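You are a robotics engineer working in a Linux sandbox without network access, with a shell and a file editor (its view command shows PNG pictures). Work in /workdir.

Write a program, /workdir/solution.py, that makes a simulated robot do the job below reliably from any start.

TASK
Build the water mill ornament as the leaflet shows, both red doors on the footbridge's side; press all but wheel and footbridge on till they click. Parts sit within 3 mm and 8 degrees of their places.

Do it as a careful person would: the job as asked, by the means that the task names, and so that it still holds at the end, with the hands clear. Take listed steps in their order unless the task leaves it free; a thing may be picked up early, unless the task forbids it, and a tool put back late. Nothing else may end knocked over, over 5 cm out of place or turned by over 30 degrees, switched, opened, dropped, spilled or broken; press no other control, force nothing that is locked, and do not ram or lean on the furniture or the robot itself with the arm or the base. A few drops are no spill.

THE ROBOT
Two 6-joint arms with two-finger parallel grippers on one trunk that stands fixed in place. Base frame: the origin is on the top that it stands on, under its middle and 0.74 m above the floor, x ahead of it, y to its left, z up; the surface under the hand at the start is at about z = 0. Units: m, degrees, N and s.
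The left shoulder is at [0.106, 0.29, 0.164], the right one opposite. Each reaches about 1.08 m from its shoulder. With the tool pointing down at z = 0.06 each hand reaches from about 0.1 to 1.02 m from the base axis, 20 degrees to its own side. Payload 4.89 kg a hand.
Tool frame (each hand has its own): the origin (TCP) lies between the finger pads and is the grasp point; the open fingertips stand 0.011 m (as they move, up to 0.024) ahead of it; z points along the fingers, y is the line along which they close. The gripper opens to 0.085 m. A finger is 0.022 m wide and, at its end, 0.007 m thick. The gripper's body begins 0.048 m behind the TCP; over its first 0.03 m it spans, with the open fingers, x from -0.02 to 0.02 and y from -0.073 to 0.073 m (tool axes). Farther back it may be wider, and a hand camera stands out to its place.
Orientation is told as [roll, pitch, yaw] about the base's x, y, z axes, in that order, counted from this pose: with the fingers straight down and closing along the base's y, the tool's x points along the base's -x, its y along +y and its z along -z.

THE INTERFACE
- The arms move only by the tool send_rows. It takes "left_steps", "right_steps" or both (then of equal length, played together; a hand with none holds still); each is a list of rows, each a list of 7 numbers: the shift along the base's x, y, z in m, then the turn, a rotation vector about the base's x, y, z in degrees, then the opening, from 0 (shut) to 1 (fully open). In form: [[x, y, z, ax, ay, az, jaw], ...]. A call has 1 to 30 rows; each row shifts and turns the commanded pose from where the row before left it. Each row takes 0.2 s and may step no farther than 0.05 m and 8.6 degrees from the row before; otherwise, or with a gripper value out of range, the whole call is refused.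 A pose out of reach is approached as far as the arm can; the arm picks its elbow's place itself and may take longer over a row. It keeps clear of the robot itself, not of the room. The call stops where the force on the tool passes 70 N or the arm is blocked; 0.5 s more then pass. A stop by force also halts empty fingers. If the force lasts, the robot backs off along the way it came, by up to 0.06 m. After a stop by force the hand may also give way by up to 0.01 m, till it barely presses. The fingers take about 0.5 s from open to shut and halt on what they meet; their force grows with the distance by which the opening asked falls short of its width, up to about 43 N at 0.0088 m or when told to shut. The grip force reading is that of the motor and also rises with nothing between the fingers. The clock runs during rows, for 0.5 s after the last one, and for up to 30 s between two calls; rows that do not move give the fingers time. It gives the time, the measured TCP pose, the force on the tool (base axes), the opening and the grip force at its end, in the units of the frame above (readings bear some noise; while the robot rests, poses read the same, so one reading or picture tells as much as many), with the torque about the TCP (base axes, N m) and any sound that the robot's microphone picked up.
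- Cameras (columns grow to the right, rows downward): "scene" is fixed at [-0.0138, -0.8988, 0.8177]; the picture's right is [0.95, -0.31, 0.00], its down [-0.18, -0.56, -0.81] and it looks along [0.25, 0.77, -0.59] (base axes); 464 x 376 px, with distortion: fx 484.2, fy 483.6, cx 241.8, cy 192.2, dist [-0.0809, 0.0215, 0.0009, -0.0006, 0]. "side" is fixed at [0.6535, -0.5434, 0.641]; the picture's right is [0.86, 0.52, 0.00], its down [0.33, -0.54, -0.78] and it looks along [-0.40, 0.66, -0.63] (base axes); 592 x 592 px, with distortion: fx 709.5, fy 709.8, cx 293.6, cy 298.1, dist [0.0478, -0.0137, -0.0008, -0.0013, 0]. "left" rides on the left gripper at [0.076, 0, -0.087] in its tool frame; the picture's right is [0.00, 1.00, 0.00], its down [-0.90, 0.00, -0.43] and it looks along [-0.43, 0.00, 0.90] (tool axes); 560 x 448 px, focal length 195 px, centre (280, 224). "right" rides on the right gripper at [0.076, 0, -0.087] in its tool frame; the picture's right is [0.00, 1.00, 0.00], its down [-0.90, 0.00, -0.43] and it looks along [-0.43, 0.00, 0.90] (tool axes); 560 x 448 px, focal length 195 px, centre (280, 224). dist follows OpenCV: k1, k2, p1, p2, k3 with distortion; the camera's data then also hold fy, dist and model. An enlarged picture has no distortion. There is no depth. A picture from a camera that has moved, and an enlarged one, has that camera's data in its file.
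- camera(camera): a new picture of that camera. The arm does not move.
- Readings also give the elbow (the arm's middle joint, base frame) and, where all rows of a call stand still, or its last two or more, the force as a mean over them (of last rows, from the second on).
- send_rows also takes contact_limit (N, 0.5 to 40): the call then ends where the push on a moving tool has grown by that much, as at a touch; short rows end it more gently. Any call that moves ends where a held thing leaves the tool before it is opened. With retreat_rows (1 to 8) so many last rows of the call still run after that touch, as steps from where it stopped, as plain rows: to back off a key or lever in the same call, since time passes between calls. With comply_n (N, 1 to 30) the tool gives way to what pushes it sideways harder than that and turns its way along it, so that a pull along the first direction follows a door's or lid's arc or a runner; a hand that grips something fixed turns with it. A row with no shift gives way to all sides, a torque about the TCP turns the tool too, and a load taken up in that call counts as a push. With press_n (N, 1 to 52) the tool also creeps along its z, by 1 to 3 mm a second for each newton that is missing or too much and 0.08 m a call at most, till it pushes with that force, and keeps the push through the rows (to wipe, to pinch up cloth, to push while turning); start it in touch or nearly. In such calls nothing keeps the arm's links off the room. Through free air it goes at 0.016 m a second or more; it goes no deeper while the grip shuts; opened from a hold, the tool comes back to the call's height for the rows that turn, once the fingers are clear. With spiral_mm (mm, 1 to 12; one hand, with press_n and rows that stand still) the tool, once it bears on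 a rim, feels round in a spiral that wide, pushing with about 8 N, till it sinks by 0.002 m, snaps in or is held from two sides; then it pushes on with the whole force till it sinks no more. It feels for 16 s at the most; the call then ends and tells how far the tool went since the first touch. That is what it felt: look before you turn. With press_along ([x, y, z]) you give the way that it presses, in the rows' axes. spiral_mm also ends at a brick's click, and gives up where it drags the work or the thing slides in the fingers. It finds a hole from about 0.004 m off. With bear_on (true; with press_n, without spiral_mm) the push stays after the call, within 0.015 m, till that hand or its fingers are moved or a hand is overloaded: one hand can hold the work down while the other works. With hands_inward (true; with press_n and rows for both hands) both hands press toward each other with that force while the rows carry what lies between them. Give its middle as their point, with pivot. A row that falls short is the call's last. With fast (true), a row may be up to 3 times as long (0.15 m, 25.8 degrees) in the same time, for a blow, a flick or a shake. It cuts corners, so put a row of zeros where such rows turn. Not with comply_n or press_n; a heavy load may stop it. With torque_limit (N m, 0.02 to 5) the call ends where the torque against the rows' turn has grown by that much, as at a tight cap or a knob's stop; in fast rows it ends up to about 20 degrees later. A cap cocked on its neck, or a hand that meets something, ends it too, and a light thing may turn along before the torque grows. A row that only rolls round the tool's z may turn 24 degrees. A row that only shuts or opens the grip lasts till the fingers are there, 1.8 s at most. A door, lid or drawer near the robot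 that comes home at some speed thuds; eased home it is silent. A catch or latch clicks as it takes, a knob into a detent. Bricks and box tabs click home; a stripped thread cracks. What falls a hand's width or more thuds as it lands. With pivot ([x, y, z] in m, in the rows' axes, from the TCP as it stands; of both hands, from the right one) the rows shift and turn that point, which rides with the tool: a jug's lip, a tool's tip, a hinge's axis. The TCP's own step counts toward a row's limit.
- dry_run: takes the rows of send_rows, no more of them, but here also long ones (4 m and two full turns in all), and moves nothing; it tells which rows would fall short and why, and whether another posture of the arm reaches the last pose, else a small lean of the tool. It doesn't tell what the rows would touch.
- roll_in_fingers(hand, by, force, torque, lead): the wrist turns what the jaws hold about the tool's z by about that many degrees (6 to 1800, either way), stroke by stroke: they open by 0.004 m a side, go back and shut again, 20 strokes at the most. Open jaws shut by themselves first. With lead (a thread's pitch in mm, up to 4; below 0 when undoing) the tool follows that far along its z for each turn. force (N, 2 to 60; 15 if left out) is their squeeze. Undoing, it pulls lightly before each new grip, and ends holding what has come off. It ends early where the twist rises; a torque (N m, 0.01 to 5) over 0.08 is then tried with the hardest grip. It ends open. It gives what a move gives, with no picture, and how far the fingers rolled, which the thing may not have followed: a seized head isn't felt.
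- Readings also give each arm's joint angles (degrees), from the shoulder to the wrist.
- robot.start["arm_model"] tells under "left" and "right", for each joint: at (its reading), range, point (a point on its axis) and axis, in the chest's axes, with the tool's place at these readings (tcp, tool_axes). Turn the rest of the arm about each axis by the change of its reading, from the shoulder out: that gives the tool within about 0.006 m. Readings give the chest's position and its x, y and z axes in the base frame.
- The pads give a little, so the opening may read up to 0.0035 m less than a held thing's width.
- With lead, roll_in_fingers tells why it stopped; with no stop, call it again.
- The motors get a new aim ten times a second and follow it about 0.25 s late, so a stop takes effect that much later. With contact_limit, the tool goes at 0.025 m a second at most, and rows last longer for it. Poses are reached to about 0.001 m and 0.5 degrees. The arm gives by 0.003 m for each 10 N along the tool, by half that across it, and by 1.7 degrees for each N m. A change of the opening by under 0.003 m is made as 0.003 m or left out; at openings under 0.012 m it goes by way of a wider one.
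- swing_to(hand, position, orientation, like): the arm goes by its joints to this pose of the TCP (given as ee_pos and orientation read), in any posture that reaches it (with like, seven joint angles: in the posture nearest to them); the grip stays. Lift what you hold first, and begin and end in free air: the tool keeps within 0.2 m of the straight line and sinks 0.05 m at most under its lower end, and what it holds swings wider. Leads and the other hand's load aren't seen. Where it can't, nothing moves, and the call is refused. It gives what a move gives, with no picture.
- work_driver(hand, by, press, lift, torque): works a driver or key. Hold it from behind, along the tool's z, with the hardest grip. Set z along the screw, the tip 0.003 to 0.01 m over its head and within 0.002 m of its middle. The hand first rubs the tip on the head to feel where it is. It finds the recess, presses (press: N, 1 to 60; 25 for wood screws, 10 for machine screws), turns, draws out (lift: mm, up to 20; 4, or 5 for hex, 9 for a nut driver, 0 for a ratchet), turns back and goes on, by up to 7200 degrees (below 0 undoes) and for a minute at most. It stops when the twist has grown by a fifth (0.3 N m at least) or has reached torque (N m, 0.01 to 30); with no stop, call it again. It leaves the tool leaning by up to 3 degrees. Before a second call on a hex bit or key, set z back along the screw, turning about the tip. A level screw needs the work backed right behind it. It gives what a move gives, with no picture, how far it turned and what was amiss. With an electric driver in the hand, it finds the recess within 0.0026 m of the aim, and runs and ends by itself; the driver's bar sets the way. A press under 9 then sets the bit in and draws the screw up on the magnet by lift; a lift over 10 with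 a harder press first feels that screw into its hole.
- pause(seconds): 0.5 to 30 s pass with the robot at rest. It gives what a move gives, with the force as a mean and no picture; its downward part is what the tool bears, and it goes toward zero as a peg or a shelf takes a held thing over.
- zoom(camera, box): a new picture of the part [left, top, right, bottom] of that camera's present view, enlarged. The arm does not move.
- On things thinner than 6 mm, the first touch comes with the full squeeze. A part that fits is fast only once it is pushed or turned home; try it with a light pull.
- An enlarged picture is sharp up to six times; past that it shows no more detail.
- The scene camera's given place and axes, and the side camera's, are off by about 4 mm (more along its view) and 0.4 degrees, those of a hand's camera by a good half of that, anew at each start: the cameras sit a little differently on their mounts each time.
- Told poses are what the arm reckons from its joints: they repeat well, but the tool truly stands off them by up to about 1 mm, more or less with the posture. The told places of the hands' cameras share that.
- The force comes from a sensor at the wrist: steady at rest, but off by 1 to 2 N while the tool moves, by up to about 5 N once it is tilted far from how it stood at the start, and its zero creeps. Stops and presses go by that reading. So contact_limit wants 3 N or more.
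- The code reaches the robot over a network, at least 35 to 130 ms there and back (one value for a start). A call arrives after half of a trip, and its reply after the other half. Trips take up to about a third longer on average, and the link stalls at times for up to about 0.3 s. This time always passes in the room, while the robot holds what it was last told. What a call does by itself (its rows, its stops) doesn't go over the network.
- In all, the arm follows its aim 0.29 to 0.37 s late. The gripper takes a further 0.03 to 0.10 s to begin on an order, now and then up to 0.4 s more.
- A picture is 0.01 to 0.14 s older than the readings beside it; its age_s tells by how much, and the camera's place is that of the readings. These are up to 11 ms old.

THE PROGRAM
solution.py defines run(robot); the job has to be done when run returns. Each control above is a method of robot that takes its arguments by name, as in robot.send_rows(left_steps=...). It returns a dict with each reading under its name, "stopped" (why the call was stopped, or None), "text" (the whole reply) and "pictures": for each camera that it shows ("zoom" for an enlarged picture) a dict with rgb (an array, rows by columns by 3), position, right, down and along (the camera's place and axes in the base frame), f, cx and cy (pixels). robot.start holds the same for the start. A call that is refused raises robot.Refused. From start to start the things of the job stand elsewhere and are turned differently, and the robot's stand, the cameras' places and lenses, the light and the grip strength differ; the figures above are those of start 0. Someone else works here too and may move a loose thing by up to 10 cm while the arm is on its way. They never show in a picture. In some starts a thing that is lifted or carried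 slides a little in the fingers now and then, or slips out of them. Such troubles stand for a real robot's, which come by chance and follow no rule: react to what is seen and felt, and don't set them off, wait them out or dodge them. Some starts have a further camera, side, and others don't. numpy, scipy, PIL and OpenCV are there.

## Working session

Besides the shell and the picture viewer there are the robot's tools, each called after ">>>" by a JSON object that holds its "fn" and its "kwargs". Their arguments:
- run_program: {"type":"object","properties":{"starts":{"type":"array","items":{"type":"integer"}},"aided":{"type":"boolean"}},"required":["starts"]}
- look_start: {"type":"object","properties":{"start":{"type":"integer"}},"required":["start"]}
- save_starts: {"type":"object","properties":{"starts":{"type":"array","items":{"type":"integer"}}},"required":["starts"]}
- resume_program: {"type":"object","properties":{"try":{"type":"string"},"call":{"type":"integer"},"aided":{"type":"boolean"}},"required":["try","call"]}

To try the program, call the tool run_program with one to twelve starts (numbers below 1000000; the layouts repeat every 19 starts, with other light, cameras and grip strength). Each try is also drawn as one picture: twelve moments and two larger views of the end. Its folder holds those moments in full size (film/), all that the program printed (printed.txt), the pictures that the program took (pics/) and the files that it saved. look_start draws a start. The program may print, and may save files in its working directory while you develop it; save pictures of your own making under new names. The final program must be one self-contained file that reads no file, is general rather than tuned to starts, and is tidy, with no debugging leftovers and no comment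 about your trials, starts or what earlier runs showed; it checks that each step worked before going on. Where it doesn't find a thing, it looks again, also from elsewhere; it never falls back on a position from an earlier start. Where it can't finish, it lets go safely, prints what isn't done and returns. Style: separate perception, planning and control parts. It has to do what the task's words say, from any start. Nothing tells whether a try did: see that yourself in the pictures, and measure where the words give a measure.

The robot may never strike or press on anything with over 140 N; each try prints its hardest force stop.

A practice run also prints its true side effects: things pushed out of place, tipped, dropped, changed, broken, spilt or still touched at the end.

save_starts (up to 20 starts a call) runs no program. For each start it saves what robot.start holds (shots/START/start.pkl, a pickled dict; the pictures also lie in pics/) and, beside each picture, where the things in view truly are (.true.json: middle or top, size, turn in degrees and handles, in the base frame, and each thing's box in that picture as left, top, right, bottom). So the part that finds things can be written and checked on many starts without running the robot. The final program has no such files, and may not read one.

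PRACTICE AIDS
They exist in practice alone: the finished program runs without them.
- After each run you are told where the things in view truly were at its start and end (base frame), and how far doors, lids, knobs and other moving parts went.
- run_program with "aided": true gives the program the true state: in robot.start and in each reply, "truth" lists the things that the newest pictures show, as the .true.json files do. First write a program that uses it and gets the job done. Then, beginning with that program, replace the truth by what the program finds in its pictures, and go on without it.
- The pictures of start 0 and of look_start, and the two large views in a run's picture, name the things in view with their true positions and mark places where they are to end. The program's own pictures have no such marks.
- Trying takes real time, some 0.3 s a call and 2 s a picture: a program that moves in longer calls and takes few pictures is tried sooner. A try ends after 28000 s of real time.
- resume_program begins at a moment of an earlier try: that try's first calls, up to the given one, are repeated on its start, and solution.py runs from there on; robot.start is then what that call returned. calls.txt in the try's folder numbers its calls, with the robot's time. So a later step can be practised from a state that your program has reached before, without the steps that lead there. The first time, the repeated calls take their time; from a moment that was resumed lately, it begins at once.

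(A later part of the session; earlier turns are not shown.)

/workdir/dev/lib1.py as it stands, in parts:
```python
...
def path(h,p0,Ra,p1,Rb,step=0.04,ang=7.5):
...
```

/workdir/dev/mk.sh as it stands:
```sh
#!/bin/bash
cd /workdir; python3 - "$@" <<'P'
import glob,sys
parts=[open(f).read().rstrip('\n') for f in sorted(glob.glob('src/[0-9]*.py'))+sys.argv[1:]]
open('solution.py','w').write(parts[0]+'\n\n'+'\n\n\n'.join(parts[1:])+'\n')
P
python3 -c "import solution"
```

```bash
cd /workdir && grep "MOVE\|SETBACK\|SHOVE\|WATCH\|END\|plan " runs/044_start202/log.txt | cut -c1-200 | head -n 70
```

```text
25/59 MOVE air stone right cost 7.2 lean 30/60 w14 gap5.0 tip [ 0.    0.22 11.38] to [300.4 -13.9 9.0|0.0 0.0 30.0]
57/135 MOVE air stone right cost 1.6 lean 0/0 w14 gap5.0 tip [ 0. -0.  5.] to [231.9 -44.6 27.0|0.0 0.0 57.0]
117/236 MOVE wheel right cost 1.1 lean 0/0 w18 gap5.0 tip [0. 0. 9.] to [230.1 -2.5 60.8|0.0 0.0 87.0]
161/313    plan 59.3s
177/372    plan 63.6s
177/372 MOVE stone storey left cost 2.4 lean 21/22 w50 gap5.0 tip [ 0.   -5.62  7.44] to [174.4 273.1 9.0|0.0 0.0 0.0]
178/404 SETBACK no clear path @ crossing < travel < grasp < carry_out < g
191/423    plan 48.7s
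191/423 MOVE stone storey left cost 6.4 lean 57/45 w50 gap5.0 tip [-10.13   0.    24.47] to [174.2 272.5 9.0|0.0 0.0 90.0]
192/455 SETBACK no clear path @ crossing < travel < grasp < carry_out < g
205/474    plan 55.3s
205/474 MOVE stone storey left cost 6.4 lean 48/52 w50 gap5.0 tip [  0.  -18.   21.2] to [175.2 272.4 9.0|0.0 0.0 30.0]
231/554    plan 22.2s
231/554 MOVE stone storey left cost 11.7 lean 30/30 w50 gap5.0 tip [26.96  0.   22.7 ] to [233.8 59.5 27.0|0.0 0.0 -93.0]
243/604 SETBACK the left hand did not get there: stopped in row 5 (left hand): the held thing left the tool; the commanded pose is now the measured one @ move < travel < hover < insert < carry_out
257/629    plan 54.9s
257/629 MOVE stone storey left cost 1.9 lean 15/15 w50 gap5.0 tip [-3.55  0.   33.24] to [173.5 252.3 54.0|180.0 0.0 -60.0]
286/730    plan 48.0s
286/730 MOVE stone storey left cost 1.7 lean 15/15 w50 gap5.0 tip [-3.55  0.   33.24] to [173.5 252.3 54.0|180.0 0.0 -60.0]
314/811    plan 49.9s
314/811 MOVE stone storey left cost 1.7 lean 15/15 w50 gap5.0 tip [-3.55  0.   33.24] to [173.5 252.3 54.0|180.0 0.0 -60.0]
341/891    plan 49.0s
341/891 MOVE stone storey left cost 1.7 lean 15/15 w50 gap5.0 tip [-3.55  0.   33.24] to [173.5 252.3 54.0|180.0 0.0 -60.0]
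367/970    plan 45.5s
367/970 MOVE stone storey left cost 1.7 lean 15/15 w50 gap5.0 tip [-3.55  0.   33.24] to [173.5 252.3 54.0|180.0 0.0 -60.0]
394/1050    plan 53.2s
394/1050 MOVE stone storey left cost 1.7 lean 15/15 w50 gap5.0 tip [-3.55  0.   33.24] to [173.5 252.3 54.0|180.0 0.0 -60.0]
424/1134    plan 58.5s
424/1134 MOVE stone storey left cost 1.7 lean 15/15 w50 gap5.0 tip [-3.55  0.   33.24] to [173.5 252.3 54.0|180.0 0.0 -60.0]
453/1217    plan 63.4s
453/1217 MOVE stone storey left cost 1.7 lean 15/15 w50 gap5.0 tip [-3.55  0.   33.24] to [173.5 252.3 54.0|180.0 0.0 -60.0]
478/1292 SETBACK the stone storey is still not in its place @ build_in < take_step < build < run < run
491/1313    plan 57.2s
491/1313 MOVE stone storey left cost 1.7 lean 15/15 w50 gap5.0 tip [-3.55  0.   33.24] to [174.2 253.1 54.0|180.0 0.0 -60.0]
520/1395    plan 50.8s
520/1395 MOVE stone storey left cost 1.7 lean 15/15 w50 gap5.0 tip [-3.55  0.   33.24] to [174.2 253.1 54.0|180.0 0.0 -60.0]
546/1474    plan 45.5s
546/1474 MOVE stone storey left cost 1.7 lean 15/15 w50 gap5.0 tip [-3.55  0.   33.24] to [174.2 253.1 54.0|180.0 0.0 -60.0]
575/1556    plan 43.4s
575/1556 MOVE stone storey left cost 1.7 lean 15/15 w50 gap5.0 tip [-3.55  0.   33.24] to [174.2 253.1 54.0|180.0 0.0 -60.0]
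601/1634    plan 39.4s
601/1634 MOVE stone storey left cost 1.7 lean 15/15 w50 gap5.0 tip [-3.55  0.   33.24] to [174.2 253.1 54.0|180.0 0.0 -60.0]
630/1717    plan 38.5s
630/1717 MOVE stone storey left cost 1.7 lean 15/15 w50 gap5.0 tip [-3.55  0.   33.24] to [174.2 253.1 54.0|180.0 0.0 -60.0]
659/1799    plan 44.8s
659/1799 MOVE stone storey left cost 1.7 lean 15/15 w50 gap5.0 tip [-3.55  0.   33.24] to [174.2 253.1 54.0|180.0 0.0 -60.0]
686/1879    plan 44.7s
686/1879 MOVE stone storey left cost 1.7 lean 15/15 w50 gap5.0 tip [-3.55  0.   33.24] to [174.2 253.1 54.0|180.0 0.0 -60.0]
711/1955 SETBACK the stone storey is still not in its place @ build_in < take_step < build < run < run
724/1974    plan 42.6s
724/1974 MOVE stone storey left cost 1.7 lean 15/15 w50 gap5.0 tip [-3.55  0.   33.24] to [174.2 252.5 54.0|180.0 0.0 -60.0]
753/2056    plan 45.9s
753/2056 MOVE stone storey left cost 1.7 lean 15/15 w50 gap5.0 tip [-3.55  0.   33.24] to [174.2 252.5 54.0|180.0 0.0 -60.0]
779/2135    plan 72.8s
779/2135 MOVE stone storey left cost 1.7 lean 15/15 w50 gap5.0 tip [-3.55  0.   33.24] to [174.2 252.5 54.0|180.0 0.0 -60.0]
807/2217    plan 79.4s
807/2217 MOVE stone storey left cost 1.7 lean 15/15 w50 gap5.0 tip [-3.55  0.   33.24] to [174.2 252.5 54.0|180.0 0.0 -60.0]
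837/2302    plan 48.0s
837/2302 MOVE stone storey left cost 1.7 lean 15/15 w50 gap5.0 tip [-3.55  0.   33.24] to [174.2 252.5 54.0|180.0 0.0 -60.0]
863/2381    plan 45.5s
863/2381 MOVE stone storey left cost 1.7 lean 15/15 w50 gap5.0 tip [-3.55  0.   33.24] to [174.2 252.5 54.0|180.0 0.0 -60.0]
891/2462    plan 47.7s
891/2462 MOVE stone storey left cost 1.7 lean 15/15 w50 gap5.0 tip [-3.55  0.   33.24] to [174.2 252.5 54.0|180.0 0.0 -60.0]
919/2544    plan 45.2s
919/2544 MOVE stone storey left cost 1.7 lean 15/15 w50 gap5.0 tip [-3.55  0.   33.24] to [174.2 252.5 54.0|180.0 0.0 -60.0]
941/2615 SETBACK the stone storey is still not in its place @ build_in < take_step < build < run < run
954/2635    plan 44.1s
954/2635 MOVE stone storey left cost 1.7 lean 15/15 w50 gap5.0 tip [-3.55  0.   33.24] to [174.2 252.7 54.0|180.0 0.0 -60.0]
983/2717    plan 45.2s
983/2717 MOVE stone storey left cost 1.7 lean 15/15 w50 gap5.0 tip [-3.55  0.   33.24] to [174.2 252.7 54.0|180.0 0.0 -60.0]
```

```bash
cd /workdir && bash dev/mk.sh && wc -l solution.py && tail -n 7 solution.py && echo "--- leftovers:" && grep -n "open(\|pickle\|truth\|_log\|threading" solution.py | head; echo "--- real time per try"; for d in runs/044_start20*; do python3 - $d <<'P'
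import sys,os,glob,re
d=sys.argv[1]; t=open(d+'/log.txt').read()
m=[os.path.getmtime(f) for f in glob.glob(d+'/r*.pkl')]
print(d[-3:],'span %.0f s'%(max(m)-min(m)),'snaps',len(re.findall(r"heard[^\n]*snap",t)),'pops',len(re.findall(r"heard[^\n]*pop",t)),'left tool',t.count("SETBACK the right hand did not get there: stopped in row")+t.count("SETBACK the left hand did not get there: stopped in row"),re.findall(r'END cpu \d+',t))
P
done; echo "--- 208"; grep -v "feel False\|revise  \|trim" runs/044_start208/log.txt | grep -B5 -A3 "SETBACK.*blocked" | cut -c1-190
```

```text
2408 solution.py

def run(robot):
    builder = Builder(robot)
    try:
        builder.build()
    finally:
        builder.finish()
--- leftovers:
--- real time per try
200 span 1712 s snaps 2 pops 0 left tool 0 ['END cpu 391']
201 span 1656 s snaps 7 pops 0 left tool 0 ['END cpu 202']
202 span 4174 s snaps 1 pops 0 left tool 1 ['END cpu 1728']
203 span 1614 s snaps 7 pops 0 left tool 0 ['END cpu 148']
204 span 1608 s snaps 7 pops 0 left tool 1 ['END cpu 139']
205 span 1876 s snaps 7 pops 0 left tool 0 ['END cpu 204']
206 span 1687 s snaps 7 pops 0 left tool 0 ['END cpu 161']
207 span 1835 s snaps 7 pops 0 left tool 2 ['END cpu 164']
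208 span 2030 s snaps 7 pops 0 left tool 1 ['END cpu 205']
209 span 1460 s snaps 7 pops 0 left tool 0 ['END cpu 127']
--- 208
503/960    shut 0.0147 37.0 F [ 0.2 -0.1  0.7]
510/972    feel True off [0.16 0.04 2.92] F [ 0.  -0.4  0.9] 0.001
520/990 #69 identify chimney pot n2 [364.1 -51.3 15.7|87.8 7.5 36.9] sure=True d[0.1 0.1 -0.1|104.5 -137.1 6.5] sh0.48 ag0.84  0.7s
520/990 MOVE chimney pot left cost 7.7 lean 43/45 w15 gap5.0 tip [ 0.   -3.13  8.97] to [370.8 -60.1 9.0|0.0 0.0 180.0]
522/998    ! ['stopped in row 18 (left hand): the arm was blocked; the commanded pose is now the measured one']
522/998 SETBACK the left hand did not get there: stopped in row 18 (left hand): the arm was blocked; the commanded pose is now the measured one @ move < travel < grasp < carry_out < g
531/1008 #72 identify base n2 [222.3 -2.1 9.0|-0.0 -0.0 -90.2] sure=True d[-0.2 0.1 -0.0|-0.0 0.0 0.0] sh0.42 ag0.67  1.2s
535/1015 #73 identify chimney pot n2 [364.3 -51.3 15.7|87.8 7.5 37.3] sure=True d[0.2 0.1 0.0|-0.0 0.0 0.4] sh0.41 ag0.83  0.7s
536/1022 MOVE chimney pot right cost 7.0 lean 28/60 w15 gap5.0 tip [ 0.    0.22 11.38] to [371.3 -60.7 9.0|0.0 0.0 0.0]
```

```bash
cd /workdir && timeout 20 python3 - <<'P'
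import glob,os,re,time,collections
g=collections.defaultdict(list)
for d in sorted(glob.glob('runs/0[2-4]*_start*')):
    m=[os.path.getmtime(f) for f in glob.glob(d+'/r*.pkl')]
    if not m or not os.path.exists(d+'/log.txt'): continue
    c=re.findall(r'^(\d+)/',open(d+'/log.txt').read(),re.M)
    g[d[5:8]].append((time.strftime('%H:%M',time.gmtime(min(m))),int(max(m)-min(m)),int(c[-1]) if c else 0))
for k,v in g.items(): print(k,len(v),v if k=='044' else v[:3])
P
```

```text
022 5 [('21:31', 1519, 606), ('21:31', 709, 303), ('21:31', 1639, 690)]
025 5 [('23:41', 1910, 746), ('23:41', 2276, 243), ('23:41', 1750, 663)]
026 6 [('00:41', 493, 240), ('00:41', 1539, 692), ('00:41', 1179, 381)]
040 10 [('02:37', 2323, 896), ('02:37', 2042, 941), ('02:37', 1870, 886)]
042 1 [('04:32', 1904, 232)]
043 1 [('05:18', 834, 280)]
044 10 [('06:47', 1711, 616), ('06:47', 1655, 689), ('06:47', 4173, 1030), ('06:47', 1614, 728), ('06:47', 1607, 752), ('06:47', 1875, 846), ('06:47', 1687, 804), ('06:47', 1835, 869), ('06:47', 2030, 953), ('06:47', 1460, 698)]
```

```bash
cd /workdir && diff -r src old/src_044 && echo "src identical to the tried one"; python3 - <<'P'
import numpy as np
# base x,y,yaw ; wheel, bridge, air, stone, timber, roof, pot, green, red (x,y,yaw)
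E={201:[(294,121,2),(324,141,-178),(330,81,2),(366,147,0),(263,139,2),(263,139,1),(263,139,2),(247,139,0),(194,121,4),(397,109,-168)],
203:[(330,-25,155),(293,-30,-25),(316,26,-25),(254,-16,0),(350,-56,155),(350,-56,155),(350,-56,155),(364,-63,0),(420,-71,-22),(243,31,-27)],
204:[(206,-38,-88),(227,-68,-88),(166,-74,-88),(231,-111,0),(224,-7,-88),(224,-7,-88),(224,-7,-89),(224,9,0),(206,62,-92),(194,-141,85)],
205:[(316,26,138),(280,32,-42),(318,79,-42),(246,57,0),(326,-9,138),(326,-9,137),(326,-9,136),(338,-20,0),(389,-44,-35),(249,105,-38)],
206:[(245,-37,-84),(269,-65,-84),(209,-74,95),(276,-107,0),(262,-4,-85),(262,-4,-85),(262,-4,-85),(260,12,0),(239,65,102),(241,-141,-78)],
207:[(259,67,87),(241,98,-93),(301,99,87),(239,141,0),(238,37,87),(238,37,88),(238,37,87),(237,21,0),(250,-34,94),(278,168,-85)],
208:[(221,-1,-90),(240,-32,-90),(180,-34,90),(244,-74,0),(240,30,-90),(240,30,-90),(240,30,-90),(240,46,0),(224,101,96),(206,-104,-85)],
209:[(257,43,-79),(283,15,-79),(224,1,-78),(295,-25,0),(270,77,-79),(270,77,-79),(270,77,-79),(267,92,0),(241,143,106),(263,-62,-78)]}
S=np.array([(30,18),(33,-42),(72,22),(-32,18),(-32,18),(-32,18),(-48,18),(-102,2),(102,-16)])+(1.3,1.6)
for k,v in E.items():
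    v=np.array(v,float);a=np.radians(v[0,2]);R=np.array([[np.cos(a),-np.sin(a)],[np.sin(a),np.cos(a)]])
    e=np.linalg.norm((v[1:,:2]-v[0,:2])@R-S,axis=1);y=(v[1:,2]-v[0,2]+90)%180-90
    print(k,'max mm %.1f'%e.max(),'others deg',np.abs(y[[0,1,3,4,5]]).max(),'plants deg',y[7:])
P
echo "--- earlier plant press"; grep -n -A3 "^def plant(" old/src_040/20_model.py
echo "--- plants as seen before the press"; for s in 201 204 207 208; do grep -B1 -A6 "PRESS .* plant" runs/044_start$s/log.txt | grep "PRESS\|  press" | cut -c1-130; done
```

```text
src identical to the tried one
201 max mm 1.4 others deg 1.0 plants deg [ 2. 10.]
203 max mm 0.9 others deg 0.0 plants deg [ 3. -2.]
204 max mm 1.4 others deg 1.0 plants deg [-4. -7.]
205 max mm 0.8 others deg 2.0 plants deg [7. 4.]
206 max mm 1.8 others deg 1.0 plants deg [6. 6.]
207 max mm 1.6 others deg 1.0 plants deg [7. 8.]
208 max mm 1.4 others deg 0.0 plants deg [6. 5.]
209 max mm 1.3 others deg 1.0 plants deg [5. 1.]
--- earlier plant press
175:def plant(name, paint, place):
176-    pinches = (Pinch(0, (-9.5, 9.5), (0, 0), (1, 17)), Pinch(1, (0, 0), (-9.5, 9.5), (1, 17)))
177-    return Part(name, plant_shape(paint), (*place, ROCK_TOP), 9, pinches, Push((0, 0, 19.2), 12, (0, 180)),
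178-                axle=EZ, same=turns(EZ, 2), leafy=True, twist=8.5)
--- plants as seen before the press
566/1195 PRESS green plant 6 5 misfit [1.15 1.23]
578/1226    press [8, 12, 16, 21, 27, 35, 45, 52]  n3 d[-0.1 -0.4 -1.7|0.1 0.2 0.0] F [-0.8 -0.1  3.5]
654/1390 PRESS red plant 7 6 misfit [0.64 3.41]
668/1426    press [8, 12, 16, 21, 27, 35, 45, 52]  n5 d[0.2 0.0 -0.8|0.0 0.2 0.0] F [0.6 1.3 3.6]
627/1228 PRESS green plant 6 5 misfit [0.92 3.78]
643/1266    press [8, 12, 16, 21, 27, 35, 45, 52]  n6 d[-0.3 -0.9 -1.4|-0.5 -0.1 -0.2] F [ 1.7 -0.5  7.5]
718/1437 PRESS red plant 7 6 misfit [0.23 3.67]
732/1470    press [8, 12, 16, 21, 27, 35, 45, 52]  n5 d[-0.4 -0.2 -10.8|-0.4 -0.0 -0.1] F [0.6 0.8 1.4]
710/1435 PRESS green plant 6 5 misfit [0.22 0.34]
725/1466    press [8, 12, 16, 21, 27, 35, 45, 52]  n6 d[0.0 0.5 -0.6|-0.2 -0.0 -0.1] F [2.7 3.7 3.4]
834/1692 PRESS red plant 7 6 misfit [0.73 3.1 ]
849/1726    press [8, 12, 16, 21, 27, 35, 45, 52]  n6 d[-0.1 0.5 -1.5|0.0 1.1 0.0] F [ 2.2 -0.6  3.6]
791/1580 PRESS green plant 6 5 misfit [0.08 0.41]
804/1611    press [8, 12, 16, 21, 27, 35, 45, 52]  n4 d[-0.3 0.5 -1.6|-0.3 0.2 0.1] F [ 1.4 -0.8  2.6]
916/1883 PRESS red plant 7 6 misfit [0.28 2.52]
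932/1916    press [8, 12, 16, 21, 27, 35, 45, 52]  n6 d[-0.5 0.9 -1.6|-0.0 0.1 -0.1] F [-0.8 -2.1  4.3]
```

View /workdir/runs/044_start201/film.png

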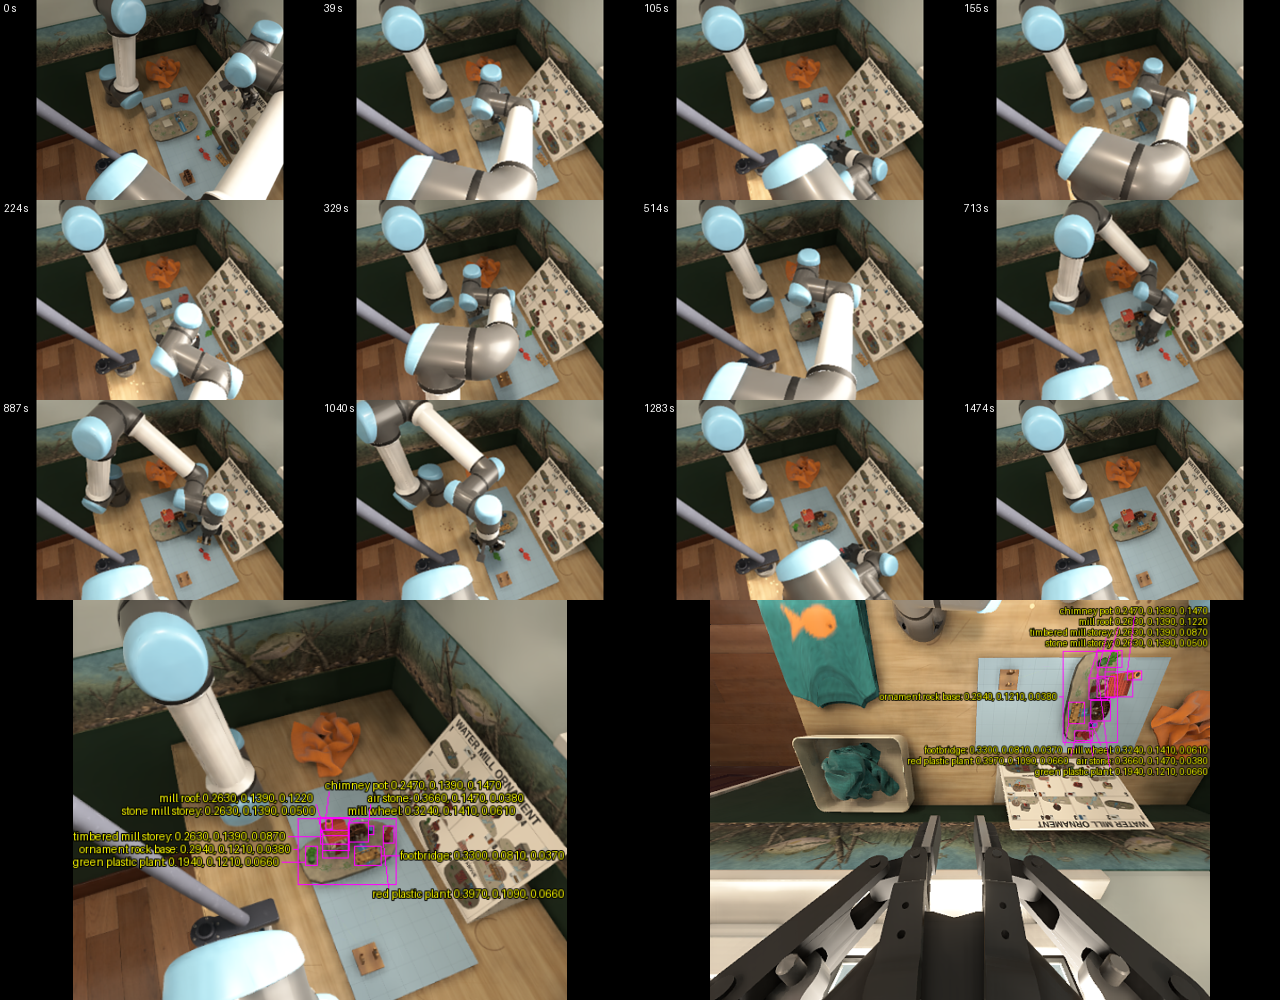

